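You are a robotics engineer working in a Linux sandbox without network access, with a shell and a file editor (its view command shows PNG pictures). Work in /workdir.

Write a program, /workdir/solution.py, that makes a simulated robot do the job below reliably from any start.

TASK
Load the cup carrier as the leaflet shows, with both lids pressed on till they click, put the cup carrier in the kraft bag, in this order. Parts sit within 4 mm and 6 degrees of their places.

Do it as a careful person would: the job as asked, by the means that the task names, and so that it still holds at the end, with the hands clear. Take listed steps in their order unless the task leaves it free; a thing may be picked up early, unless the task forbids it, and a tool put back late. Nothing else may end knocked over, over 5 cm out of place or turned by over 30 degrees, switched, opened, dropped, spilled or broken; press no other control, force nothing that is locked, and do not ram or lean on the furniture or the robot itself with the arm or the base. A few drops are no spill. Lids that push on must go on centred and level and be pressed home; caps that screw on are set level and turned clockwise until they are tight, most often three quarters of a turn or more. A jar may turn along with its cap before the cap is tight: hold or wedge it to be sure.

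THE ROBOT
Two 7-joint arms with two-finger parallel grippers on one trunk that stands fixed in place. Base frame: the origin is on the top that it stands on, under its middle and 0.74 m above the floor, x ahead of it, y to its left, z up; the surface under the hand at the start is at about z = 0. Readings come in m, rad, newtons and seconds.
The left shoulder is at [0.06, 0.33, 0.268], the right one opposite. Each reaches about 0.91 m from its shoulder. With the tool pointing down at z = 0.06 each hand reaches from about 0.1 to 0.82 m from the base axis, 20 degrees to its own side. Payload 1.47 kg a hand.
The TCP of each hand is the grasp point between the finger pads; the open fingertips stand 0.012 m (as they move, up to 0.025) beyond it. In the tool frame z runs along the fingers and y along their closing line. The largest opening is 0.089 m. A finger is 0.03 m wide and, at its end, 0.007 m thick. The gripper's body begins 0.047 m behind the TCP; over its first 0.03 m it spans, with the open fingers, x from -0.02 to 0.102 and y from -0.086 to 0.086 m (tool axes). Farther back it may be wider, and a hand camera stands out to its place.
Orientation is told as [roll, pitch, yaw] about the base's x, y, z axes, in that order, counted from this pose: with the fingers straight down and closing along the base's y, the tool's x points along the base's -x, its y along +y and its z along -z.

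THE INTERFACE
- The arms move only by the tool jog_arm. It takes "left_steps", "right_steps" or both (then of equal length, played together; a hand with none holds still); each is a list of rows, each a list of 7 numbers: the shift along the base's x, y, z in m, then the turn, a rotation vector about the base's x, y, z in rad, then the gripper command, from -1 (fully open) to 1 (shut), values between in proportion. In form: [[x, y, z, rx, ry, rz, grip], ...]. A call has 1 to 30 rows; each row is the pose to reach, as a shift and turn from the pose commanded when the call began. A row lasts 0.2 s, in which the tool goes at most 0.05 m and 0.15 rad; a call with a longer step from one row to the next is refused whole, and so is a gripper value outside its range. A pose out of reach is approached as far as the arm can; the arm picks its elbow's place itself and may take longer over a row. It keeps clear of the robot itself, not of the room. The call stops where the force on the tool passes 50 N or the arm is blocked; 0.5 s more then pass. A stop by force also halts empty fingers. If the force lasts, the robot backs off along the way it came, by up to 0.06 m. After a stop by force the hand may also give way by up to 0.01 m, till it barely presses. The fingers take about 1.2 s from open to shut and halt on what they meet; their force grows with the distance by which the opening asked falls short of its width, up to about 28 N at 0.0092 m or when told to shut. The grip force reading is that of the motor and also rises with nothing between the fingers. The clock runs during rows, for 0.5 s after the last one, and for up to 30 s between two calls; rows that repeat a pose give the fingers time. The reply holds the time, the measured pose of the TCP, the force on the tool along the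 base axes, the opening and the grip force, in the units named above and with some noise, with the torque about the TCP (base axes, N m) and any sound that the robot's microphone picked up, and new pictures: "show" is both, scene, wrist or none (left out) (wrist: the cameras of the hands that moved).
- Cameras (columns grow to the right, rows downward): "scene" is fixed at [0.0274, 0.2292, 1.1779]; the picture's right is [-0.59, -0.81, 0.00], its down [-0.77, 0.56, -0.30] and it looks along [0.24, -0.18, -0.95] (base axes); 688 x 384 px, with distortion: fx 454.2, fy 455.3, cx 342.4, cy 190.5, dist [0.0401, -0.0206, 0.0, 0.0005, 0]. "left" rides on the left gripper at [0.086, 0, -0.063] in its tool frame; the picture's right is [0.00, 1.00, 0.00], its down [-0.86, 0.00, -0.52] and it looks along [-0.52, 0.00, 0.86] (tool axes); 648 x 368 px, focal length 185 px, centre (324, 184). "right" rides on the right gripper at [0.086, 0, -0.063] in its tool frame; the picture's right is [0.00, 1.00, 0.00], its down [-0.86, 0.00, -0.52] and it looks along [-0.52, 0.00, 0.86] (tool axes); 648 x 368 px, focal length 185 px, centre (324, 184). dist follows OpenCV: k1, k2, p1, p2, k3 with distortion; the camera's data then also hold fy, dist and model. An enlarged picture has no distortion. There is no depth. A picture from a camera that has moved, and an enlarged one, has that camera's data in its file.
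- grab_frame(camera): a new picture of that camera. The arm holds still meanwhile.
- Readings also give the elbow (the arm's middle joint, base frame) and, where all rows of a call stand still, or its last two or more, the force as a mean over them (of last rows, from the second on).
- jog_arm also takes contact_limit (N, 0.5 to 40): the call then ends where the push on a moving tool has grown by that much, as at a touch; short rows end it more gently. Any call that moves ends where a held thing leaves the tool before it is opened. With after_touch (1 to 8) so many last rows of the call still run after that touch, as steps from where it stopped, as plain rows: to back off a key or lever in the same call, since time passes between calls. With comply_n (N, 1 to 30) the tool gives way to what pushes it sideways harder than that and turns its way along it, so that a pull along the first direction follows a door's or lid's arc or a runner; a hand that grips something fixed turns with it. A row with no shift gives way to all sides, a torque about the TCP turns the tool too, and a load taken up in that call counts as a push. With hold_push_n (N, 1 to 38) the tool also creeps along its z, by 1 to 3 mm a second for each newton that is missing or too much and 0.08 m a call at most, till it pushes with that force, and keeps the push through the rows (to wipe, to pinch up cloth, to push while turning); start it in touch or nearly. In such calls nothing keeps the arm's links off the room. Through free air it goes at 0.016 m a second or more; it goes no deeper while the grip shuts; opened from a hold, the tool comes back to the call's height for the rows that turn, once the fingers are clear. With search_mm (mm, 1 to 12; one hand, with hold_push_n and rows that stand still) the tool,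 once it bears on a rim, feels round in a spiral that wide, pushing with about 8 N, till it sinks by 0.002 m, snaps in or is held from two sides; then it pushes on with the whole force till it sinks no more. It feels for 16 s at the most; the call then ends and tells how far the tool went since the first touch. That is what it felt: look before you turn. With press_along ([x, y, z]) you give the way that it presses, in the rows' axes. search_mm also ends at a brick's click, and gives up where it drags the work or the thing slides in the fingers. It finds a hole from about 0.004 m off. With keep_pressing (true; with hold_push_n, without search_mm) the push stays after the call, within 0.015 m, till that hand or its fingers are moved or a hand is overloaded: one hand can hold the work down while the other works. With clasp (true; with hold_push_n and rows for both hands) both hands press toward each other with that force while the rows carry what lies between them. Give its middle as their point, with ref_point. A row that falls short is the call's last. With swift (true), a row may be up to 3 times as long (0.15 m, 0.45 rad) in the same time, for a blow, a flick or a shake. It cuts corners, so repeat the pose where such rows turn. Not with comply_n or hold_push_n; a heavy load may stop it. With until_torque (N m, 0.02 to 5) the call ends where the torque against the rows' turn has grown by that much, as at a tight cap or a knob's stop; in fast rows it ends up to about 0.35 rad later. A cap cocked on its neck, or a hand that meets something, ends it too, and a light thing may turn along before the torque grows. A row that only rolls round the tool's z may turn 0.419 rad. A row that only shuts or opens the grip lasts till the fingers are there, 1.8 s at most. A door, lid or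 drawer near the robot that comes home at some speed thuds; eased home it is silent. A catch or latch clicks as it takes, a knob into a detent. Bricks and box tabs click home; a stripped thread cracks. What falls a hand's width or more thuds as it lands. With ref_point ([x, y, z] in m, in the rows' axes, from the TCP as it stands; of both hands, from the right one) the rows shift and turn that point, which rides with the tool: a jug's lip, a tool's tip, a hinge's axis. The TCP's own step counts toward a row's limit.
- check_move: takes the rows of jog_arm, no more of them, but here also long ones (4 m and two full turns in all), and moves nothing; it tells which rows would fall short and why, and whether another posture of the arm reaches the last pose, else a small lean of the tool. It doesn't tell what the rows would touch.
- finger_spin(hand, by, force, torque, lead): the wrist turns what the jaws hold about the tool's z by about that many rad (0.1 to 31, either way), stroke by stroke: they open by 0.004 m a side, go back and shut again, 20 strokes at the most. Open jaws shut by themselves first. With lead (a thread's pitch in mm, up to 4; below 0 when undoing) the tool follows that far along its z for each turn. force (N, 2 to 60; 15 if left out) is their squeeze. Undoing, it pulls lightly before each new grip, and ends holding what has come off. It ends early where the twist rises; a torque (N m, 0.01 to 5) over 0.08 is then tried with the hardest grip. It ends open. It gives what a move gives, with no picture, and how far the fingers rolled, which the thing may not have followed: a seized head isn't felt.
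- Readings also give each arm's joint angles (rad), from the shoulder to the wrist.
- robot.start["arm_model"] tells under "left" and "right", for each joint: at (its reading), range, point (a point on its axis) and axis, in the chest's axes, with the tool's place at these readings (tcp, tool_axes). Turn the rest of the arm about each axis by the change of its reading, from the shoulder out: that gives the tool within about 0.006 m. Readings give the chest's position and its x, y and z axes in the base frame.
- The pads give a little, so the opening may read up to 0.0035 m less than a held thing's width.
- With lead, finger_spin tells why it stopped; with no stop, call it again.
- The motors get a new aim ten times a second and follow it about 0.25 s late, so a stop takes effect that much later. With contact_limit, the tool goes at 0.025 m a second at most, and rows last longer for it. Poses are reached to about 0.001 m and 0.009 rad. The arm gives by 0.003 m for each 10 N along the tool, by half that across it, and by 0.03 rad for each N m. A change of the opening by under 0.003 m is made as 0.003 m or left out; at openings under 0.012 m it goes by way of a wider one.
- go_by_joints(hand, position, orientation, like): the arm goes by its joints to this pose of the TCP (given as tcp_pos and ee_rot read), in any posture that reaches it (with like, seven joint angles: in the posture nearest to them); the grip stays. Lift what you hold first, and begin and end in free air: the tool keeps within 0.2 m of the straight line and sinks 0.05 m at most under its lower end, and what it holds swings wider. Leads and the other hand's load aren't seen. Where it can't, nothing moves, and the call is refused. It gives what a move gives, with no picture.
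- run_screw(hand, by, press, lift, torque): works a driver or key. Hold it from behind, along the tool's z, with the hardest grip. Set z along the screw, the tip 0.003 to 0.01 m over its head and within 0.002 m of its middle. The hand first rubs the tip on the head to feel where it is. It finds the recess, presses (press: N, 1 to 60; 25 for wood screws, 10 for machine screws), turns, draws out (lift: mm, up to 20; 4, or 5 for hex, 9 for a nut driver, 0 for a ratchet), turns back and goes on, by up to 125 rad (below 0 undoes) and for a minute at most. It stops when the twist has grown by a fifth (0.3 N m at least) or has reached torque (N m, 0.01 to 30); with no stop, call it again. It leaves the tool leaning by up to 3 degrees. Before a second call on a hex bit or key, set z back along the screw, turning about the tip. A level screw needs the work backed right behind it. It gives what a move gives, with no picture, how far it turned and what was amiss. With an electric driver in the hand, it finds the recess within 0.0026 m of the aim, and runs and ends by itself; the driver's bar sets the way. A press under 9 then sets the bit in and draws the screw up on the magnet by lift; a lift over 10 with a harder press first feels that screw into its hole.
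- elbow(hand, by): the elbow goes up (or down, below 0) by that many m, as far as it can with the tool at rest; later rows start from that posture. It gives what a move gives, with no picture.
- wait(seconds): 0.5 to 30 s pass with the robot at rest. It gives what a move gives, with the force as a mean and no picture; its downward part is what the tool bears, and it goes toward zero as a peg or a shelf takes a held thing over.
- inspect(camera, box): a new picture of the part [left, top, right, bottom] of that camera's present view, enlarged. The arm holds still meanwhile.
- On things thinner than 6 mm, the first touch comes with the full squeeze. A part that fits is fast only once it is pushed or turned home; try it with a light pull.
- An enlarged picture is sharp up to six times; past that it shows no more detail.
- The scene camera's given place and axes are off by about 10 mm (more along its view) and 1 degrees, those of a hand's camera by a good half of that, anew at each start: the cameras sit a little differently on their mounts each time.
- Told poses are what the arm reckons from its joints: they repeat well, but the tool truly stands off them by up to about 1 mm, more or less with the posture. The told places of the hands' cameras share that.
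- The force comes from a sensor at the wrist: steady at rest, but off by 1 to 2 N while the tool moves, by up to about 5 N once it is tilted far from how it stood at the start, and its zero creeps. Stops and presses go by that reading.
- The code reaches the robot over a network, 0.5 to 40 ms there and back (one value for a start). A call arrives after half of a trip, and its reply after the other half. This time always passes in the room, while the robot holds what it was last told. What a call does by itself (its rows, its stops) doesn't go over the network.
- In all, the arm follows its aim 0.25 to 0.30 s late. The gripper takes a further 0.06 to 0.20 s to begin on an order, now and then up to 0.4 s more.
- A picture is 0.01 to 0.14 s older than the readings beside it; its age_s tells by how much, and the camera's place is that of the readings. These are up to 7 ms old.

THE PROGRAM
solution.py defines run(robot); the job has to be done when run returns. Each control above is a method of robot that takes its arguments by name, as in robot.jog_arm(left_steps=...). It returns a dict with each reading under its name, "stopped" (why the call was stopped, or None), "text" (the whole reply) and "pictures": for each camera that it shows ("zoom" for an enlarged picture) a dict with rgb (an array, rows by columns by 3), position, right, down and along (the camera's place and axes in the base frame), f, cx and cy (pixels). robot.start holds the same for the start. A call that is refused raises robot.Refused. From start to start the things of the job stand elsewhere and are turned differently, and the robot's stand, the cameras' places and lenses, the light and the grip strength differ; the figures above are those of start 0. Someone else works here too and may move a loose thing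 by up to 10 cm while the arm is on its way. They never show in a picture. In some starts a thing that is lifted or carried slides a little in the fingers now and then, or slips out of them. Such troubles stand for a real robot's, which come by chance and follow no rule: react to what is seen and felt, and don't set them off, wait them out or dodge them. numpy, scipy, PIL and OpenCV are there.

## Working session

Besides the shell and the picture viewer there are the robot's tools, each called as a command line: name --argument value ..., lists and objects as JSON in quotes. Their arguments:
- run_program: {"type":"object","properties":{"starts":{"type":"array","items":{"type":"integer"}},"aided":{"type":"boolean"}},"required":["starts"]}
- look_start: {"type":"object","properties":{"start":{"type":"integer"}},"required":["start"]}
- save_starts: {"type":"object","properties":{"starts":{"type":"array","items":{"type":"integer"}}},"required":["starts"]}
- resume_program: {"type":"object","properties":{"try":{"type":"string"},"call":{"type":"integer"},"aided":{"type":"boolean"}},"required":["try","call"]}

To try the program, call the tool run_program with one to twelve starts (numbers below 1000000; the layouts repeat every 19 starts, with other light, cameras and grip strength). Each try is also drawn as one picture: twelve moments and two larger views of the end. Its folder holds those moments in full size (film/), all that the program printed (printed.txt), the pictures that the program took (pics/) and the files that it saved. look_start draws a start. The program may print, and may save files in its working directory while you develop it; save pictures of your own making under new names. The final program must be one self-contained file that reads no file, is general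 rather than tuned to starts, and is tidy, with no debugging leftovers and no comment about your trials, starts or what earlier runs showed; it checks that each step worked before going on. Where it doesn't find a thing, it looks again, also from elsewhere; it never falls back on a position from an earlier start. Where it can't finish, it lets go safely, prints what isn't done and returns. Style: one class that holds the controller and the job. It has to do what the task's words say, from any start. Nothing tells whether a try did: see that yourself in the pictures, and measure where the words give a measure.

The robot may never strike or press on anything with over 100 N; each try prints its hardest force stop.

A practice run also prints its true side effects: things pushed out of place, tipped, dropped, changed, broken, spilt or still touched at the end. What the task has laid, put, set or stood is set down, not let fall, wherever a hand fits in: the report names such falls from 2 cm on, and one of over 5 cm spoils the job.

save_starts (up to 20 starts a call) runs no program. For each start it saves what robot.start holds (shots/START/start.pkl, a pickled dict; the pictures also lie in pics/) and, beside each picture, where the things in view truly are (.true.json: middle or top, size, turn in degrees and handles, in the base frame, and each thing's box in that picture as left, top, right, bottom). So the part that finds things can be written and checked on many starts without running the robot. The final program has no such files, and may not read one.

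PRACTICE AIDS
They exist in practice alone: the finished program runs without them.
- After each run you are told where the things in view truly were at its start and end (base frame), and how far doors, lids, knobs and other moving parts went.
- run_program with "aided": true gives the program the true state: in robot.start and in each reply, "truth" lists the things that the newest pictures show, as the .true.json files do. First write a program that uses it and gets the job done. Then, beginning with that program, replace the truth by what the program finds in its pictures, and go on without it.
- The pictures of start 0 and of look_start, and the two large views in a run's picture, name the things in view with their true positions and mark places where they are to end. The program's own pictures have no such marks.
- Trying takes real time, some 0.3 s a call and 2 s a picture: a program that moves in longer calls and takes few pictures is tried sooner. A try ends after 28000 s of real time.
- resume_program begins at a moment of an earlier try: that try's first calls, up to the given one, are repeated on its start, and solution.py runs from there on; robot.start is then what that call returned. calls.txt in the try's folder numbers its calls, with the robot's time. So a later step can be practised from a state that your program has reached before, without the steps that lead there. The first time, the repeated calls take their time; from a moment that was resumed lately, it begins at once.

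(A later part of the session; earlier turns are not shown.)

```bash
cd /workdir && cat src/00_head.py src/10_things.py src/12_edges.py
```

```text
"""Load the cup carrier as the leaflet shows, then put it in the kraft bag.

The hand cameras are calibrated on the scene, every thing is found by its edges, and each part is
measured again before it is gripped, in the fingers and over its place. One arm works at a time
while the other is parked behind the table. Lengths are in m, angles in rad, poses are 4 x 4
matrices, and the frame of a thing has its origin under the middle of its foot.
"""
import heapq
import warnings
from collections import Counter
from contextlib import contextmanager, suppress
from itertools import combinations, islice, product
from types import SimpleNamespace

import cv2
import numpy as np
from scipy.ndimage import gaussian_filter1d, maximum_filter
from scipy.optimize import least_squares
from scipy.spatial import Delaunay
from scipy.spatial.distance import cdist
from scipy.spatial.transform import Rotation

warnings.filterwarnings("ignore", "Gimbal lock")

X, Y, Z = np.eye(3)
DOWN = np.diag([-1.0, 1.0, -1.0, 1.0])
SIDE = {"left": 1, "right": -1}
OTHER = {"left": "right", "right": "left"}
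OPEN = 0.089
RELEASE = 0.011
GIVE = 0.0006


# ---------------------------------------------------------------------------------- geometry

def pose(shift=(0, 0, 0), turn=(0, 0, 0)):
    """The pose made of a shift and a rotation vector."""
    matrix = np.eye(4)
    matrix[:3, :3] = Rotation.from_rotvec(np.array(turn, float)).as_matrix()
    matrix[:3, 3] = shift
    return matrix


def moved(frame, points):
    return points @ frame[:3, :3].T + frame[:3, 3]


def turn_between(start, end):
    """The rotation vector, in base axes, that takes one pose's axes to another's."""
    return Rotation.from_matrix(end[..., :3, :3] @ np.swapaxes(start[..., :3, :3], -1, -2)).as_rotvec()


def lean(frame):
    return np.arccos(np.clip(frame[..., 2, 2], -1, 1))


def about(point, turn):
    """The turn about a point, as a pose."""
    return pose(point, turn) @ pose(-np.array(point))


def steadied(frame, pivot):
    """A frame with a slight lean taken out by a turn about one of its own points."""
    if lean(frame) > 0.15:
        return frame
    return pose(moved(frame, pivot), Z * np.arctan2(frame[1, 0] - frame[0, 1], frame[0, 0] + frame[1, 1])) @ pose(-pivot)


def unit(vectors):
    return vectors / np.maximum(np.linalg.norm(vectors, axis=-1, keepdims=True), 1e-12)


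def block(x, y, z, corner=0.0):
    """A solid spanning these ranges, its upright edges rounded: (pose, half sizes, corner radius)."""
    spans = np.array([x, y, z], float)
    return pose(spans.mean(1)), np.abs(spans[:, 1] - spans[:, 0]) / 2, corner


def post(radius, low, high, x=0.0):
    return block((x - radius, x + radius), (-radius, radius), (low, high), radius)


def placed(frame, solids):
    return [(frame @ at, half, corner) for at, half, corner in solids]


def distance(points, solids):
    """Signed distance from points to the nearest of the solids."""
    nearest = np.full(points.shape[:-1], 1.0)
    for at, half, corner in solids:
        x, y, z = np.moveaxis(np.abs((points - at[:3, 3]) @ at[:3, :3]) - half + [corner, corner, 0], -1, 0)
        side = np.hypot(np.maximum(x, 0), np.maximum(y, 0)) + np.minimum(np.maximum(x, y), 0) - corner
        gap = np.hypot(np.maximum(side, 0), np.maximum(z, 0)) + np.minimum(np.maximum(side, z), 0)
        nearest = np.minimum(nearest, gap)
    return nearest


def hidden(points, eye, solids, grown):
    """Which points the solids, grown by so much, hide from the eye."""
    result = np.zeros(len(points), bool)
    for at, half, corner in solids:
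        start, half = (eye - at[:3, 3]) @ at[:3, :3], np.maximum(half + grown, 3e-4)
        ray = (points - eye) @ at[:3, :3] + 1e-12
        cuts = np.sort([(half - start) / ray, (-half - start) / ray], 0)
        enter, leave = np.maximum(cuts[0].max(1), 0), np.minimum(cuts[1].min(1), 1)
        if corner and abs(corner + grown - half[0]) < 1e-6:
            nearest = np.clip(-ray[:, :2] @ start[:2] / (ray[:, :2] ** 2).sum(1), enter, leave)
            leave[np.hypot(*(start + nearest[:, None] * ray)[:, :2].T) > half[0]] = -1
        result |= enter < leave
    return result


def skin(solids, spacing):
    """Points spread over the surfaces of solids."""
    clouds = []
    for at, half, corner in solids:
        grid = np.stack(np.meshgrid(*[np.linspace(-h, h, int(2 * h / spacing) + 2) for h in half]), -1).reshape(-1, 3)
        grid = grid[(np.abs(grid) > half - 1e-9).any(1)]
        core = np.clip(grid[:, :2], corner - half[:2], half[:2] - corner)
        out = grid[:, :2] - core
        grid[:, :2] = core + unit(out) * np.minimum(np.linalg.norm(out, axis=1, keepdims=True), corner)
        clouds.append(moved(at, grid))
    return np.vstack(clouds)


def beads(start, end, radius):
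    """Spheres (x, y, z, radius) that fill a capsule."""
    count = int(np.linalg.norm(np.subtract(end, start)) / (0.8 * radius)) + 2
    return np.c_[np.linspace(start, end, count), np.full(count, radius)]


# ---------------------------------------------------------------------------------- the robot's shape

# Capsules of the left arm with all joints at zero, from its shoulder: (joints before it, from, to, radius).
LINKS = (
    (0, (0, 0, -0.25), (0, 0, -0.11), 0.052),
    (0, (0, 0, -0.21), (0, 0, -0.2), 0.069),
    (0, (-0.05, 0, -0.245), (-0.09, 0, -0.245), 0.025),
    (1, (0, 0, -0.11), (0, 0, 0), 0.049),
    (2, (0, -0.066, 0), (0, -0.066, 0.1), 0.05),
    (2, (0, -0.03, 0.1), (0, 0, 0.11), 0.048),
    (2, (0, 0, 0.14), (0, 0, 0.2), 0.047),
    (3, (0, 0, 0.23), (0.0525, -0.025, 0.293), 0.047),
    (4, (0.0525, 0.02, 0.293), (0.0525, 0.068, 0.293), 0.046),
    (4, (0.03, 0.068, 0.32), (-0.025, 0.06, 0.38), 0.044),
    (4, (-0.025, 0, 0.38), (-0.025, 0, 0.47), 0.041),
    (5, (-0.025, 0.02, 0.5), (-0.025, 0.065, 0.56), 0.036),
    (5, (-0.025, 0.065, 0.59), (-0.025, 0.06, 0.635), 0.04),
    (6, (-0.025, 0, 0.635), (-0.101, 0, 0.64), 0.044),
    (6, (-0.101, 0, 0.67), (-0.101, 0, 0.72), 0.04),
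)
MAST = np.vstack([beads((0, 0, 0.1), (-0.19, 0, 0.77), 0.027), beads((-0.13, 0, 0.09), (0.04, 0, 0.09), 0.037),
                  beads((-0.01, 0, 0.02), (-0.01, 0, 0.04), 0.056), beads((-0.13, -0.04, 0.8), (-0.13, 0.04, 0.8), 0.07)])
HAND_BODY = [block((-0.026, 0.035), (-0.053, 0.053), (-0.083, -0.047), 0.012),
             block((-0.038, 0.038), (-0.053, 0.053), (-0.175, -0.083), 0.025),
             block((-0.058, -0.03), (-0.016, 0.016), (-0.125, -0.08)), post(0.039, -0.25, -0.175)]
HAND_CAMERA = [block((0.072, 0.112), (-0.017, 0.017), (-0.102, -0.06)),
               block((0.035, 0.08), (-0.008, 0.008), (-0.13, -0.088))]
HAND_SKIN = skin(HAND_BODY + HAND_CAMERA, 0.012)


def fingertip(opening):
    """How far the fingertips stand beyond the TCP."""
    return np.sqrt(0.0547 ** 2 - (opening / 2 - 0.0095) ** 2) - 0.03


def fingers(opening):
    tip, pad = fingertip(opening), opening / 2
    steps = ((0.016, 0.007, tip, tip - 0.008), (0.016, 0.0145, tip - 0.008, tip - 0.046),
             (0.014, 0.028, tip - 0.046, tip - 0.058), (0.014, 0.052 - 0.09 * opening, tip - 0.058, -0.085))
    return [block((-wide, wide), (side * pad, side * (pad + thick)), (front, back))
            for side in (1, -1) for wide, thick, front, back in steps]


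def hand_beads(opening):
    """A coarse cover of the hand by spheres, in the tool frame."""
    tip, pad = fingertip(opening), opening / 2
    parts = [beads((-0.04, 0, -0.1), (0.093, 0, -0.082), 0.024)]
    for side in (1, -1):
        parts += [beads((0.004, side * 0.02, -0.075), (0, side * 0.014, -0.14), 0.037),
                  beads((0, side * (pad + 0.004), tip - 0.014), (0, side * (pad + 0.006), tip - 0.045), 0.016),
                  beads((0, side * (pad + 0.018), tip - 0.06), (0, side * (pad + 0.03), -0.065), 0.017)]
    return np.vstack(parts)

# ---------------------------------------------------------------------------------- the things

BOARD = pose((0, -0.0965, 0.0095), X * 1.005)
SOLIDS = {
    "vial": [post(0.011, 0, 0.07)],
    "napkin": [block((-0.025, 0.025), (-0.007, 0.007), (0, 0.09))],
    "cup": [post(0.024, 0, 0.04), post(0.027, 0.04, 0.085), post(0.03, 0.085, 0.115)],
    "lid": [post(0.0325, 0, 0.008), post(0.026, 0.008, 0.02)],
    "straw": [post(0.005, 0, 0.15)],
    "stand": [block((-0.095, 0.095), (-0.0275, 0.0275), (0, 0.04))],
    "carrier": [block((-0.097, 0.097), (-0.057, 0.057), (0, 0.05)), block((-0.003, 0.003), (-0.049, 0.021), (0.05, 0.177))],
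    "bag": [block((side * 0.088, side * 0.095), (-0.137, 0.137), (0, 0.16)) for side in (1, -1)]
           + [block((-0.095, 0.095), (side * 0.128, side * 0.137), (0, 0.16)) for side in (1, -1)],
    "leaflet": placed(BOARD, [block((-0.21, 0.21), (0, 0.297), (-0.16, 0))]),
}
BAG_HANDLES = block((-0.095, 0.19), (-0.065, 0.065), (0.15, 0.27))
WALL = block((-2, 2), (0.08, 1), (-1, 2))
# Until the wall has been seen, the arms stay inside the nearest places where it could stand.
UNSEEN = [solid for side in (1, 0, -1) for solid in placed(pose((0.06, 0.33 * side, 0), Z * side * np.pi / 4),
                                                           [block((0.31 if side else 0.62, 1), (-2, 2), (-1, 2))])]
TABLE = block((-2, 2), (-2, 2), (-1, 0))
SKINS = {kind: skin(solids, 0.02) for kind, solids in SOLIDS.items()}
BEADS = {"vial": beads(Z * 0.008, Z * 0.06, 0.013), "straw": beads(Z * 0.006, Z * 0.145, 0.008),
         "cup": beads(Z * 0.02, Z * 0.09, 0.032), "lid": beads(Z * 0.01, Z * 0.011, 0.033),
         "napkin": np.vstack([beads((x, 0, 0.01), (x, 0, 0.08), 0.016) for x in (-0.014, 0.014)]),
         "carrier": np.vstack([beads((-0.075, y, z), (0.075, y, z), 0.027) for y in (-0.034, 0.034) for z in (0.025, 0.075, 0.125)])}
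ROUND = np.array([pose(turn=Z * yaw) for yaw in np.radians(np.arange(0, 360, 15))])
SPINS = dict.fromkeys(("napkin", "carrier"), ROUND[::12])
# The lengths of the things that look the same from both ends.
REVERSIBLE = {"napkin": 0.09, "straw": 0.15}


def holds(point, depth, width, spread, cost, turns=ROUND[:1], tilts=(0, 0.15, 0.3, 0.45, 0.6)):
    """Upright and leaning ways to pinch a thing at a point, the fingers ending so far below it."""
    ways = []
    for turn, tilt in product(turns, np.union1d(tilts, np.negative(tilts))):
        aside = np.clip(0.02 * tilt, -0.008, 0.008)
        bite = (depth - (0.016 - abs(aside)) * np.sin(abs(tilt))) / np.cos(tilt)
        tool = pose(point) @ turn @ pose(turn=Y * tilt) @ DOWN @ pose((aside, 0, bite - fingertip(width)))
        ways.append(SimpleNamespace(tool=tool, point=np.array(point), width=width, spread=spread, cost=cost * abs(tilt)))
    return sorted(ways, key=lambda way: way.cost)


def side_holds(kind, heights, depth, width, spread, turn=ROUND[0]):
    """Ways to pinch a thing that lies on its side."""
    turns = turn @ pose(turn=Y * np.pi / 2) @ ROUND[::12]
    ways = [way for height in heights for way in holds(Z * height, depth, width, spread, 0.2, turns, (0, 0.25, 0.5, 0.7, 0.9))
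            if distance(moved(way.tool, HAND_SKIN), SOLIDS[kind]).min() > 0.004]
    return sorted(ways, key=lambda way: way.cost)


HOLDS = {
    "vial": holds((0, 0, 0.061), 0.009, 0.022, 0.042, 0.5),
    "napkin": holds((0, 0, 0.083), 0.007, 0.05, 0.064, 0.9, ROUND[6:7], (0, 0.3, 0.6, 0.72, 0.84))
              + holds((0, 0, 0.079), 0.009, 0.014, 0.034, 0.9),
    "cup": holds((0, 0, 0.107), 0.011, 0.059, 0.082, 1),
    "lid": holds((0, 0, 0.015), 0.0052, 0.052, 0.074, 1.3),
    "straw": holds((0, 0, 0.139), 0.009, 0.01, 0.044, 0.7),
    "carrier": holds((0, -0.014, 0.165), 0.011, 0.006, 0.022, 1, ROUND[6::12]),
}
SIDE_HOLDS = {
    "vial": side_holds("vial", (0.055, 0.035), 0.009, 0.022, 0.038) + side_holds("vial", (0.06, 0.012), 0.004, 0.022, 0.034),
    "napkin": side_holds("napkin", (0.07, 0.045), 0.0058, 0.05, 0.064, ROUND[6]) + side_holds("napkin", (0.065,), 0, 0.014, 0.034),
    "lid": holds((0, 0, 0.004), 0.008, 0.065, 0.085, 1, [pose(turn=X * np.pi)]) + HOLDS["lid"],
    "cup": [way for height, width in ((0.075, 0.055), (0.098, 0.058), (0.045, 0.051))
            for way in side_holds("cup", (height,), 0.01, width, width + 0.017)],
    "straw": side_holds("straw", (0.125, 0.1, 0.07), 0.004, 0.01, 0.024),
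}
PUSHES = holds((0, 0, 0.012), 0.009, 0, 0, 1, tilts=(0, 0.45, 0.8))


def headroom(kind, frame):
    """How far a thing has to rise from this frame to pass over all others."""
    return (0.22 if kind == "lid" else 0.19) - moved(frame, SKINS[kind])[:, 2].min()


# The leaflet: the order of the parts and their seats in the carrier, the red cup's first.
ORDER = ("vial", "napkin", "cup", "lid", "straw", "carrier")
SEATS = {"vial": [(0.049, 0.036, 0.012), (-0.049, 0.036, 0.012)], "napkin": [(0, 0.036, 0.012)],
         "cup": [(-0.0515, -0.0175, 0.012), (0.0515, -0.0175, 0.012)], "straw": [(0.08, 0.036, 0.012), (-0.08, 0.036, 0.012)]}
APPROACH = {"vial": 0.046, "napkin": 0.046, "cup": 0.05, "lid": 0.03, "straw": 0.046, "carrier": 0.17}
PLATE = 0.05
NUDGES = np.vstack([Z * 0, 0.0016 * ROUND[[0, 12, 4, 16, 8, 20], :3, 0]])
# The carrier comes down between the bag's handles and eases aside the one that leans over the opening.
BAG_ENTRY = np.array([(0.075, 0, 0.29), (0.075, 0, 0.235), (-0.01, 0, 0.265), (0, 0, 0.17), (0, 0, 0.08), (0, 0, 0)])
# Where a lid that has landed upside down passes from hand to hand, and a posture near that of either arm there.
MEETING, LEVEL = (0.3, 0, 0.45), (0.5, -0.8, -0.1, 2.7, 1.6, 1.2, 0.3)
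STOCK = [("napkin", (0.05, 0, 0.005)), ("straw", (-0.025, 0, 0.005)), ("straw", (-0.075, 0, 0.005))]
COUNTS = {"leaflet": 1, "bag": 1, "carrier": 1, "stand": 1, "cup": 2, "lid": 2, "vial": 2}
SPOTS = {"right": [(0.3, -0.28), (0.26, -0.06), (0.3, -0.5), (0.42, -0.1), (0.1, -0.58)],
         "left": [(0.26, 0.06), (0.3, 0.28), (0.25, 0.52), (0.08, 0.58), (0.42, 0.2)]}

# ---------------------------------------------------------------------------------- their edges

# An edge point has a place, a tangent, a direction in which its mix of colours (tone) rises, a
# direction from which it can be seen (none for the flank of a round body) and a weight for the
# opposite contrast, which an outline can have. Round things are drawn with their x toward the eye.
EDGE = np.dtype([(name, float, 3) for name in ("point", "tangent", "rise", "facing", "tone")] + [("flip", float)])
WHITE, KRAFT, AMBER = np.array([0, 0.4, 0.6]), np.array([0.4, 0.6, 0]), np.array([0, 1.5, -1.5])
RED = np.array([1, -1, 0])


def edge(point, tangent, rise, facing, tone, flip):
    edges = np.zeros(len(point), EDGE)
    for name, value in zip(EDGE.names, (point, tangent, rise, facing, tone, flip)):
        edges[name] = value
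    return edges


def ring(radius, height, tone, centre=(0, 0), side=0, flip=0.0):
    """A level circle with more of the tone inside or above it: all of it, its near (1) or its far side (-1)."""
    angles = np.linspace(-1.3, 1.3, int(8 + radius * 400)) if side else np.arange(0, 1, 1 / int(12 + radius * 800)) * 2 * np.pi
    out = np.c_[np.cos(angles), np.sin(angles), 0 * angles] * (side or 1)
    return edge(radius * out + (*centre, height), np.cross(Z, out), Z if side > 0 else -out, out if side > 0 else Z, tone, flip)


def beneath(edges):
    """The same edges as seen from below."""
    edges["facing"] = -Z
    return edges


def ends(top, foot, height, top_tone, foot_tone):
    """What a round body with these radii shows of its two ends once it lies on its side."""
    upper = ring(top, height, -top_tone, side=1, flip=0.4)
    upper["facing"] = unit(upper["facing"] - 2 * Z)
    return np.concatenate([upper, beneath(ring(foot, 0, foot_tone, side=-1, flip=0.4))])


def flanks(low, high, tone, flip=0.5):
    """Both outlines of a round body between two (radius, height) pairs."""
    radius, height = np.linspace(low, high, int(3 + (high[1] - low[1]) * 200))[1:-1].T
    slope = (high[0] - low[0]) / (high[1] - low[1])
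    return np.concatenate([edge(np.c_[0 * radius, side * radius, height], (0, side * slope, 1), -side * Y, 0, tone, flip) for side in (1, -1)])


def line(start, end, rise, facing, tone, flip=0.0, trim=0.003):
    along = unit(np.subtract(end, start))
    count = int(2 + 55 * np.linalg.norm(np.subtract(end, start)) ** 0.75)
    return edge(np.linspace(start + trim * along, end - trim * along, count), along, rise, facing, tone, flip)


def square(x, y, height, tone, centre=(0, 0), facing=(0, 1), flip=0.0, trim=0.003):
    """A level rectangle with more of the tone inside, seen from a mix of (outside, above)."""
    corners = np.array([(x, y, 0), (-x, y, 0), (-x, -y, 0), (x, -y, 0), (x, y, 0)]) + (*centre, height)
    return np.concatenate([line(start, end, -out, facing[0] * out + facing[1] * Z, tone, flip, trim)
                           for start, end, out in zip(corners, corners[1:], (Y, -X, -Y, X))])


def uprights(x, y, low, high, tone, centre=(0, 0), flip=0.5):
    """The upright edges of a thin slab that lies along x, as seen on each of its two faces."""
    return np.concatenate([line(np.add((end * x, face * y, low), (*centre, 0)), np.add((end * x, face * y, high), (*centre, 0)),
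                                -end * X, face * Y, tone, flip) for end in (1, -1) for face in (1, -1)])


def turned(frame, edges):
    edges = edges.copy()
    edges["point"] = moved(frame, edges["point"])
    for name in ("tangent", "rise", "facing"):
        edges[name] = edges[name] @ frame[:3, :3].T
    return edges


# The first list of each kind holds the edges that the search looks for, the second those that only sharpen the fit.
CURVES = {
    "vial": ([ring(0.0113, 0.069, WHITE, flip=0.4)],
             [ring(0.0113, 0.0557, WHITE - AMBER, side=1), flanks((0.0113, 0.056), (0.0113, 0.069), WHITE),
              flanks((0.0108, 0), (0.0108, 0.056), AMBER, 0.2), ring(0.0108, 0.0013, AMBER, side=1, flip=0.2),
              ends(0.0113, 0.0108, 0.069, WHITE, AMBER)]),
    "cup": ([ring(0.0303, 0.115, WHITE, flip=0.4), ring(0.0252, 0.115, -WHITE), ring(0.0224, 0.115, WHITE), ring(0.0079, 0.115, -WHITE)],
            [ring(0.0285, 0.102, WHITE, side=1), ring(0.0277, 0.0866, -WHITE, side=1), ring(0.0263, 0.0594, WHITE, side=1),
             flanks((0.0263, 0.06), (0.0277, 0.086), WHITE), flanks((0.0225, 0), (0.0256, 0.058), -WHITE),
             ends(0.0303, 0.0225, 0.115, WHITE, -WHITE)]),
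    "lid": ([ring(0.0322, 0.0057, WHITE, flip=0.3), ring(0.0038, 0.015, -WHITE, flip=0.4)],
            [ring(0.0322, 0, WHITE, side=1, flip=0.5), ring(0.0249, 0.0197, WHITE, flip=0.5), ring(0.0208, 0.0197, -WHITE, flip=0.5),
             beneath(ring(0.0325, 0, WHITE, flip=0.3)), beneath(ring(0.0038, 0.0145, -WHITE, flip=0.4)),
             beneath(ring(0.0263, 0.0058, -WHITE, side=-1, flip=0.3))]),
    "straw": ([ring(0.0043, 0.15, WHITE, flip=0.4)],
              [ring(0.005, band + side * 0.0039, side * WHITE, side=1) for band in (0.0239, 0.1261) for side in (1, -1)]
              + [flanks((0.005, low), (0.005, high), WHITE) for low, high in ((0, 0.02), (0.028, 0.122), (0.13, 0.15))]
              + [ring(0.0045, 0.001, WHITE, side=1, flip=0.4), ends(0.0045, 0.0045, 0.15, WHITE, WHITE)]),
    "napkin": ([square(0.025, 0.007, 0.0894, WHITE, flip=0.4, trim=0.002)],
               [square(0.025, 0.007, 0.0565, WHITE, facing=(1, 0)), square(0.025, 0.007, 0.0335, -WHITE, facing=(1, 0)),
                square(0.025, 0.007, 0, WHITE, facing=(1, 0), flip=0.4), uprights(0.025, 0.007, 0.056, 0.09, WHITE),
                uprights(0.025, 0.007, 0, 0.0335, WHITE)]),
    "stand": ([square(0.095, 0.0275, 0.0393, KRAFT, trim=0.008)], [square(0.095, 0.0275, 0.0005, AMBER, facing=(1, 0), trim=0.008)]),
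    "carrier": ([square(0.097, 0.057, 0.0494, KRAFT), square(0.027, 0.009, 0.0494, -KRAFT, (0, 0.036))]
                + [ring(radius, 0.0494, -KRAFT, (side * x, y)) for side in (1, -1)
                   for x, y, radius in ((0.049, 0.036, 0.0119), (0.08, 0.036, 0.0061), (0.0515, -0.0175, 0.0265))],
                [ring(0.0335, 0.0504, -side * RED, (side * 0.0515, -0.0175)) for side in (1, -1)]
                + [line((x, -0.049, 0.177), (x, 0.021, 0.177), -np.sign(x) * X, Z, KRAFT, 0.4, 0.01) for x in (0.003, -0.003)]),
    "bag": ([square(0.079, 0.118, 0.0005, AMBER / 2 + KRAFT / 2)], [square(0.0905, 0.132, 0.16, 3 * KRAFT, flip=1)]),
    "leaflet": ([turned(BOARD, square(0.21, 0.1485, 0, WHITE, (0, 0.1485), trim=0.006))], []),
}
EDGES = {kind: np.concatenate(first + second) for kind, (first, second) in CURVES.items()}


def facing_edges(kind, eye):
    """The edges of a thing that face an eye, both in its own frame."""
    edges, far = EDGES[kind].copy(), np.hypot(*eye[:2]) + 1e-9
    if kind in ("vial", "cup", "lid", "straw"):
        flank = ~edges["facing"].any(1)
        points, tangents = edges["point"][flank], edges["tangent"][flank]
        sine = (points[:, 1] + tangents[:, 1] * (eye[2] - points[:, 2])) / far
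        edges["point"][flank, :2] = points[:, 1:2] * np.c_[sine, np.sqrt(np.maximum(1 - sine ** 2, 0))]
        edges["facing"][flank] = (np.abs(sine) < 0.8)[:, None] * unit(X + Z * eye[2] / far)
        edges = turned(pose(turn=Z * np.arctan2(eye[1], eye[0])), edges)
    sight = unit(eye - edges["point"])
    return edges[((sight * edges["facing"]).sum(1) > 0.1) & (np.abs((sight * edges["tangent"]).sum(1)) < 0.97)]


def rests(kind, leans, heights=(0,), axes=(X,)):
    """Frames of a thing that leans so much, its middle over the origin and its lowest point at one of the heights."""
    frames = []
    for angle, height, axis in product(leans, heights, axes):
        points = moved(pose(turn=axis * angle), EDGES[kind]["point"])
        frames.append(pose((*-(points.min(0) + points.max(0))[:2] / 2, height - points[:, 2].min()), axis * angle))
    return frames


# How a thing that has fallen may have come to rest, other than standing on the table: (flat, propped up).
SHELVES, LEDGES, SLANTS = (0.04, 0.05), (0, 0.013, 0.026, 0.04), np.arange(0.25, 1.55, 0.25)
FALLEN = {
    "vial": (rests("vial", [np.pi / 2], (0, *SHELVES)) + rests("vial", [0], SHELVES), rests("vial", [*SLANTS, *SLANTS + 1.5], LEDGES)),
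    "napkin": (rests("napkin", [np.pi / 2], (0, *SHELVES), (X, Y)) + rests("napkin", [0], SHELVES), rests("napkin", SLANTS, LEDGES, (X, Y))),
    "cup": (rests("cup", [1.503]), rests("cup", [*SLANTS, 1.75, 2], LEDGES[:2])),
    "lid": (rests("lid", [np.pi], (0, *SHELVES)) + rests("lid", [0], SHELVES), rests("lid", [*SLANTS, *SLANTS + 1.45], LEDGES)),
    "straw": (rests("straw", [np.pi / 2], (0, *SHELVES)), rests("straw", np.arange(0.2, 1.55, 0.1), LEDGES[:2])),
}

# How freely a fit may shift a thing along x, y and z and turn it about them; in the fingers, those of the tool.
STANDING = np.array([0.005, 0.005, 1e-6, 1e-6, 1e-6, 0.05])
NEARBY = np.array([0.005, 0.005, 0.002, 1e-6, 1e-6, 0.05])
SEATED = np.array([0.002, 0.002, 0.001, 0.025, 0.025, 0.01])
PROPPED = np.array([0.005, 0.005, 0.005, 0.1, 0.1, 0.05])
GRIPPED = np.array([0.0015, 0.00015, 0.0015, 0.002, 0.03, 0.002])
SURE = 0.3
```

```bash
cd /workdir && cat src/15_class.py src/20_kin.py src/30_motion.py
```

```text
class Thing:
    """Something on the table, or seated in another thing, its base."""

    def __init__(self, kind, place, base=None, colour=None):
        self.kind, self.place, self.base, self.colour = kind, place, base, colour

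    @property
    def frame(self):
        return self.base.frame @ self.place if self.base else self.place

    @frame.setter
    def frame(self, frame):
        self.place = np.linalg.inv(self.base.frame) @ frame if self.base else frame

    @property
    def socketed(self):
        """Whether it sits in a hole or on a rim, where it can lean a little."""
        return bool(self.base) and self.kind != "carrier"

    @property
    def entry(self):
        """The shifts, in base axes, by which it has to come into its place; None where that is straight down."""
        return BAG_ENTRY @ self.base.frame[:3, :3].T if self.base and self.base.kind == "bag" else None

    @contextmanager
    def imagined(self, frame):
        """Take it to be in another frame for the time being."""
        before = self.base, self.place
        self.base, self.place = None, frame
        yield
        self.base, self.place = before

    def rests_on(self, other):
        """Whether it is the other thing or goes along with it."""
        return self is other or bool(self.base and self.base.rests_on(other))


class View:
    """A picture from a hand's camera, with the tool, the fingers and the spheres round the robot as they stood."""

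    def __init__(self, hand, picture, tool, jaws, body):
        self.hand, self.tool, self.jaws, self.body = hand, tool, jaws, body
        axes = np.transpose([picture[name] for name in ("right", "down", "along")])
        self.told = pose(picture["position"], Rotation.from_matrix(axes).as_rotvec())
        self.focal, self.centre = picture["f"], np.array([picture["cx"], picture["cy"]]) - 0.5
        self.rgb = picture["rgb"]
        self.size = np.array(self.rgb.shape[1::-1])
        self.features = None


class Missing(Exception):
    """The things given are not seen where they were."""


class Unfinished(Exception):
    """The job cannot go on."""


class Packer:
    """Drives the two arms and does the job with them."""

    def __init__(self, robot):
        self.robot, self.reply = robot, robot.start
        self.arms = {hand: self.build_arm(hand) for hand in SIDE}
        for hand, arm in self.arms.items():
            arm.stops = np.array([self.folded(hand, bearing, *spot) for bearing in np.arange(-1.6, 2.9, 0.4)
                                  for spot in ((0.15, 0.58), (0.3, 0.45), (0.48, 0.45))])
            arm.other = self.folded(OTHER[hand], 2.8, 0.35, 0.5)
        self.working = "left"
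        self.opening = dict.fromkeys(SIDE, OPEN)
        self.mounts = {hand: np.zeros(6) for hand in SIDE}
        self.things = []
        self.held = self.way = None
        self.hover = 0.3
        self.ground = None
        self.clicked = False
        self.vouched, self.failures = [], []
        self.chance = np.random.default_rng(0)

    # ------------------------------------------------------------------------------ readings

    def call(self, control, **arguments):
        self.reply = getattr(self.robot, control)(**arguments)
        self.clicked |= "snap" in self.reply["text"]

    def all(self, kind):
        return [thing for thing in self.things if thing.kind == kind]

    def holds(self, kind):
        return bool(self.held) and self.held.kind == kind

    def joints(self, hand):
        return np.array(self.reply[hand + "_joint angles"])

    def tool(self, hand):
        turn = Rotation.from_euler("xyz", self.reply[hand + "_ee_rot"]).as_rotvec()
        return pose(self.reply[hand + "_tcp_pos"], turn) @ DOWN


    # ------------------------------------------------------------------------------ kinematics

    def build_arm(self, hand):
        """The arm's joints, tool and cover of spheres with all joints at zero, in the base frame."""
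        model = self.robot.start["arm_model"][hand]
        chest = pose(self.reply["chest position"])
        chest[:3, :3] = np.transpose(self.reply["chest axes"])
        tool = pose(model["tcp"])
        tool[:3, :3] = Rotation.from_matrix(np.transpose(model["tool_axes"])).as_matrix()
        low, high = np.transpose(model["range"])
        arm = SimpleNamespace(points=moved(chest, np.array(model["point"])), tool=chest @ tool, low=low, high=high,
                              axes=unit(np.array(model["axis"]) @ chest[:3, :3].T))
        frames = self.link_frames(arm, -np.array([model["at"]]))[0]
        arm.points = np.array([moved(frame, point) for frame, point in zip(frames, arm.points)])
        arm.axes = np.einsum("nij,nj->ni", frames[:7, :3, :3], arm.axes)
        arm.tool = frames[7] @ arm.tool
        arm.shoulder = arm.points[1]
        covers = [beads(start, end, radius) for _, start, end, radius in LINKS]
        arm.beads = np.vstack(covers) * [1, SIDE[hand], 1, 1] + np.r_[arm.shoulder, 0]
        arm.links = np.repeat([link[0] for link in LINKS], [len(cover) for cover in covers])
        return arm

    @staticmethod
    def link_frames(arm, postures):
        """For each posture, how the base and the seven links have moved from the zero posture."""
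        frames = [np.tile(np.eye(4), (len(postures), 1, 1))]
        for point, axis, angles in zip(arm.points, arm.axes, postures.T):
            cross = np.cross(np.eye(3), axis)
            joint = frames[0].copy()
            joint[:, :3, :3] += np.sin(angles)[:, None, None] * cross + (1 - np.cos(angles))[:, None, None] * (cross @ cross)
            joint[:, :3, 3] = point - joint[:, :3, :3] @ point
            frames.append(frames[-1] @ joint)
        return np.stack(frames, 1)

    def tool_at(self, hand, postures):
        return self.link_frames(self.arms[hand], np.atleast_2d(postures))[:, 7] @ self.arms[hand].tool

    def solve(self, hand, tools, seeds, rounds=45):
        """Postures near the seeds that reach the tool poses, and which of them do."""
        arm, postures = self.arms[hand], np.array(seeds, float)
        for _ in range(rounds):
            frames = self.link_frames(arm, postures)
            reached = frames[:, 7] @ arm.tool
            axes = np.einsum("nkij,kj->nki", frames[:, :7, :3, :3], arm.axes)
            points = np.einsum("nkij,kj->nki", frames[:, :7, :3, :3], arm.points) + frames[:, :7, :3, 3]
            error = np.c_[tools[..., :3, 3] - reached[:, :3, 3], 0.3 * turn_between(reached, tools)]
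            effect = np.concatenate([np.cross(axes, reached[:, None, :3, 3] - points), 0.3 * axes], 2)
            normal = np.swapaxes(effect, 1, 2) @ effect + 1e-4 * np.eye(6)
            step = (effect @ np.linalg.solve(normal, error[..., None]))[..., 0]
            step /= np.maximum(1, np.abs(step).max(1, keepdims=True) / 0.3)
            postures = np.clip(postures + step, arm.low + 0.05, arm.high - 0.05)
        return postures, np.linalg.norm(error, axis=1) < 5e-4

    def plain_posture(self, hand, tool):
        """The elbow-up posture for a tool pose, or None."""
        offset = tool[:3, 3] - self.arms[hand].shoulder
        bearing = -SIDE[hand] * np.arctan2(offset[1], offset[0])
        postures, good = self.solve(hand, tool, [[bearing, 0, 0, 1.6, 0, 1.6, roll] for roll in (-2, 0, 2)])
        return min(postures[good], key=lambda q: abs(q[2]) + abs(q[4]), default=None)

    def folded(self, hand, bearing, reach, height, roll=0.0):
        """A posture with the tool upright, so far from the shoulder on a bearing counted outward."""
        arm = self.arms[hand]
        tool = pose(arm.shoulder * [1, 1, 0] + [reach, 0, height], Z * np.pi) @ DOWN
        posture = self.solve(hand, tool, [[0, 0, 0, 1.6, 0, 1.6, 0]])[0][0]
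        return posture + [-bearing, 0, 0, 0, 0, 0, roll]

    # ------------------------------------------------------------------------------ clearance

    def spheres(self, hand, postures, opening, load=None):
        """Centres for each posture, radii and link numbers of the spheres that cover an arm and its load."""
        arm = self.arms[hand]
        extra = hand_beads(opening) if load is None else np.vstack([hand_beads(opening), load])
        cover = np.vstack([arm.beads, np.c_[moved(arm.tool, extra[:, :3]), extra[:, 3]]])
        links = np.r_[arm.links, np.full(len(extra), 7)]
        frames = self.link_frames(arm, np.atleast_2d(postures))
        centres = np.concatenate([cover[links == k, :3] @ np.swapaxes(frames[:, k, :3, :3], 1, 2) + frames[:, k, None, :3, 3]
                                  for k in range(8)], 1)
        return centres, cover[:, 3], links

    def robot_gap(self, hand, postures, opening, load=None, other=None):
        """For each posture, the least gap between the arm and the rest of the robot."""
        centres, radii, links = self.spheres(hand, postures, opening, load)
        far, far_radii, _ = self.spheres(OTHER[hand], self.joints(OTHER[hand]) if other is None else other, OPEN)
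        fixed = np.vstack([MAST, np.c_[far[0], far_radii]])
        moving = links > 1
        apart = links[moving, None] - links >= np.where(links[moving, None] == 7, 3, 4)
        reach = radii[moving, None] + np.r_[np.where(links < 5, radii, -1), fixed[:, 3]]
        reach[:, :len(links)][~apart] = -1
        return np.array([(cdist(own[moving], np.vstack([own, fixed[:, :3]])) - reach).min() for own in centres])

    def room_gap(self, hand, postures, opening, solids, load=None, first_link=3, last_link=7):
        """For each posture, the least gap between these links of the arm and the solids."""
        centres, radii, links = self.spheres(hand, postures, opening, load)
        chosen = (links >= first_link) & (links <= last_link)
        return (distance(centres[:, chosen], solids) - radii[chosen]).min(1)

    def obstacles(self, moving=None, into_bag=False):
        """The solids of all known things but the one that moves, with the wall behind the leaflet."""
        bagging = moving and (into_bag or any(map(moving.rests_on, self.all("bag"))))
        extra = {"leaflet": [WALL], "bag": [] if bagging else [BAG_HANDLES]}
        return [solid for thing in self.things if not thing.rests_on(moving)
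                for solid in placed(thing.frame, SOLIDS[thing.kind] + extra.get(thing.kind, []))] + ([] if self.all("leaflet") else UNSEEN)

    @staticmethod
    def load_beads(thing, way):
        """Spheres, in the tool frame, round a thing that is held this way."""
        return np.c_[moved(np.linalg.inv(way.tool), BEADS[thing.kind][:, :3]), BEADS[thing.kind][:, 3]]

    def transit_gap(self, hand, postures):
        """For each posture, how much room is left beyond what a move through free air needs."""
        held, opening = self.held, self.opening[hand]
        load = self.load_beads(held, self.way) if held else None
        low = block((-2, 2), (-2, 2), (-1, 0.165 if self.all("bag") else 0.275))
        gap = np.min([self.robot_gap(hand, postures, opening, load) - 0.02,
                      self.room_gap(hand, postures, opening, self.obstacles(held) + [TABLE], load) - 0.02,
                      self.room_gap(hand, postures, opening, [low], load, first_link=7)], 0)
        if held and held.kind in ("cup", "carrier"):
            leans = lean(self.tool_at(hand, postures) @ np.linalg.inv(self.way.tool))
            gap = np.minimum(gap, 0.1 * (0.12 + 2 * lean(self.way.tool @ DOWN) - leans))
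        return gap

    # ------------------------------------------------------------------------------ motion

    def jog(self, hand, changes, **options):
        rows = [[*map(float, change), 1 - 2 * self.opening[hand] / OPEN] for change in changes]
        self.call("jog_arm", **{hand + "_steps": rows}, **options)

    def glide(self, hand, target, step, **options):
        """Move the tool along a straight line; tells whether it got there."""
        start = self.tool(hand)
        change = np.r_[target[:3, 3] - start[:3, 3], turn_between(start, target)]
        count = int(min(max(np.linalg.norm(change[:3]) / step, np.linalg.norm(change[3:]) / 0.05), 29)) + 1
        self.jog(hand, np.linspace(0, change, count + 1)[1:], **options)
        return not self.reply["stopped"] and np.linalg.norm(self.tool(hand)[:3, 3] - target[:3, 3]) < 0.003

    def reach(self, hand, target):
        """Move the tool slowly, stopping at a touch; tells whether it got to the target."""
        self.glide(hand, target, 0.005, contact_limit=4)
        return np.linalg.norm(self.tool(hand)[:3, 3] - target[:3, 3]) < 0.003

    def grip(self, hand, opening):
        """Drive the fingers to an opening; gives the opening that they reach."""
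        self.opening[hand] = opening
        self.jog(hand, np.zeros((2, 6)))
        return self.reply[hand + "_grip_width"]

    def swing(self, hand, posture):
        """Turn the joints evenly toward a posture, while the tool stays near a straight line; gives the share of the way made."""
        for share in (1, 0.5, 0.3, 0.15):
            postures = self.joints(hand) + np.outer(np.linspace(0, share, 12), posture - self.joints(hand))
            tools = self.tool_at(hand, postures)
            points = tools[:, :3, 3]
            stray = cdist(points, np.linspace(points[0], points[-1], 12)).min(1).max()
            if stray < 0.15 and points[:, 2].min() > points[[0, -1], 2].min() - 0.035:
                angles = Rotation.from_matrix((tools[-1] @ DOWN)[:3, :3]).as_euler("xyz").tolist()
                with suppress(self.robot.Refused):
                    self.call("go_by_joints", hand=hand, position=points[-1].tolist(), orientation=angles, like=postures[-1].tolist())
                    return share if not self.reply["stopped"] and np.abs(self.joints(hand) - postures[-1]).max() < 0.7 else 0
        return self.carry(hand, posture) if np.abs(posture - self.joints(hand)).max() < 1 else 0

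    def carry(self, hand, posture):
        """Lead the tool gently along the way toward a posture; the carrier is kept level, so that nothing in it tips."""
        joints, start = self.joints(hand), self.tool(hand)
        for share in (1, 0.5, 0.3, 0.15):
            ease = share * (1 - np.cos(np.linspace(0, np.pi, 31))) / 2
            tools = self.tool_at(hand, joints + np.outer(ease, posture - joints))
            if self.holds("carrier"):
                tools = np.array([steadied(tool @ np.linalg.inv(self.way.tool), self.way.point) @ self.way.tool for tool in tools])
            if max(np.linalg.norm(np.diff(tools[:, :3, 3], axis=0), axis=1).max() / 0.025,
                   np.linalg.norm(turn_between(tools[:-1], tools[1:]), axis=1).max() / 0.09) < 1:
                break
        self.jog(hand, np.c_[tools[1:, :3, 3] - tools[0, :3, 3], turn_between(start, tools[1:])])
        return share if np.linalg.norm(self.tool(hand)[:3, 3] - tools[-1, :3, 3]) < 0.01 else 0

    def free_share(self, hand, start, end, least=0.0):
        """The share of the even way from one posture to another on which the transit gap stays above the least."""
        count = int(np.abs(end - start).max() / 0.1) + 1
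        gaps = self.transit_gap(hand, np.linspace(start, end, count + 1)[1:])
        return np.argmax(np.r_[gaps < least, True]) / count

    def plain_stops(self, hand, ends):
        """Postures at which a way between two others may turn: above or beside them, or drawn in high."""
        shifts = [pose(Z * 0.12)] + [pose(0.14 * spin[:3, 0] + Z * 0.03) for spin in ROUND[::3]]
        beside, good = self.solve(hand, np.vstack([shift @ self.tool_at(hand, ends) for shift in shifts]), np.tile(ends, (len(shifts), 1)))
        return np.vstack([beside[good], *(self.arms[hand].stops + np.r_[np.zeros(6), roll] for roll in ends[:, 6])])

    def winding_stops(self, hand, ends, need):
        """The postures along a winding way between two others: a tree of free legs grows from each until they meet."""
        arm, trees = self.arms[hand], [[[end]] for end in ends]

        def grow(side, aim):
            path = min(trees[side], key=lambda path: np.linalg.norm(path[-1] - aim))
            share = self.free_share(hand, path[-1], aim, need[side] * (len(path) == 1))
            tip = path[-1] + (aim - path[-1]) * (share if share == 1 else 0.7 * share)
            if share and self.transit_gap(hand, tip[None])[0] > 0.002:
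                trees[side].append(path + [tip])
                return share
            return 0

        for side in (0, 1) * 600:
            aim = trees[side][self.chance.integers(len(trees[side]))][-1] + self.chance.normal(0, 0.4, 7)
            if grow(side, np.clip(aim, arm.low + 0.15, arm.high - 0.15)) and grow(1 - side, trees[side][-1][-1]) == 1:
                return np.array(trees[0][-1] + trees[1][-1])
        return ends

    def route(self, hand, ends, need, stops, barred):
        """The postures after the first on the shortest free way between two, by some of the stops; or None."""
        nodes = np.vstack([ends, stops[self.transit_gap(hand, stops) > 0]])
        queue, done = [(0.0, 0.0, [0])], set()
        while queue:
            _, length, path = heapq.heappop(queue)
            leg = nodes[path[-2:]]
            if path[-1] in done or len(path) > 1 and (
                    any(np.abs(leg - other).max() < 0.2 for other in barred)
                    or self.free_share(hand, *leg, min(need[0] * (path[-2] == 0), need[1] * (path[-1] == 1))) < 1):
                continue
            if path[-1] == 1:
                return nodes[path[1:]]
            done.add(path[-1])
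            ahead = length + 0.4 + np.linalg.norm(nodes - nodes[path[-1]], axis=1)
            for node in set(range(len(nodes))) - done:
                heapq.heappush(queue, (ahead[node] + np.linalg.norm(nodes[node] - ends[1]), ahead[node], path + [node]))
        return None

    def travel(self, hand, goal):
        """Take an arm through free air to a posture; tells whether it got there."""
        barred, way = [], goal[None]
        for _ in range(24):
            ends = np.array([self.joints(hand), goal])
            need = np.minimum(self.transit_gap(hand, ends) - 0.003, 0)
            way = self.route(hand, ends, need, np.vstack([way[:-1], self.plain_stops(hand, ends)]), barred)
            if way is None:
                way = self.route(hand, ends, need, self.winding_stops(hand, ends, need), barred)
            if way is None:
                break
            share = (self.carry if self.holds("carrier") else self.swing)(hand, way[0])
            if self.held:
                self.check_grip()
            if share == 1 and len(way) == 1:
                return True
            if share == 0:
                barred.append([ends[0], way[0]])
            way = way[int(share == 1):]
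        return False

    def park(self, hand):
        """Swing an arm behind the table, out of the other's way; tells whether it is there."""
        posture = self.folded(hand, 2.8, 0.35, 0.5, self.joints(hand)[6])
        return np.abs(posture - self.joints(hand)).max() < 0.3 or self.travel(hand, posture)

    def use(self, hand):
        if not self.park(OTHER[hand]):
            raise Unfinished(f"the {OTHER[hand]} arm finds no way to its resting place")
        self.working = hand
```

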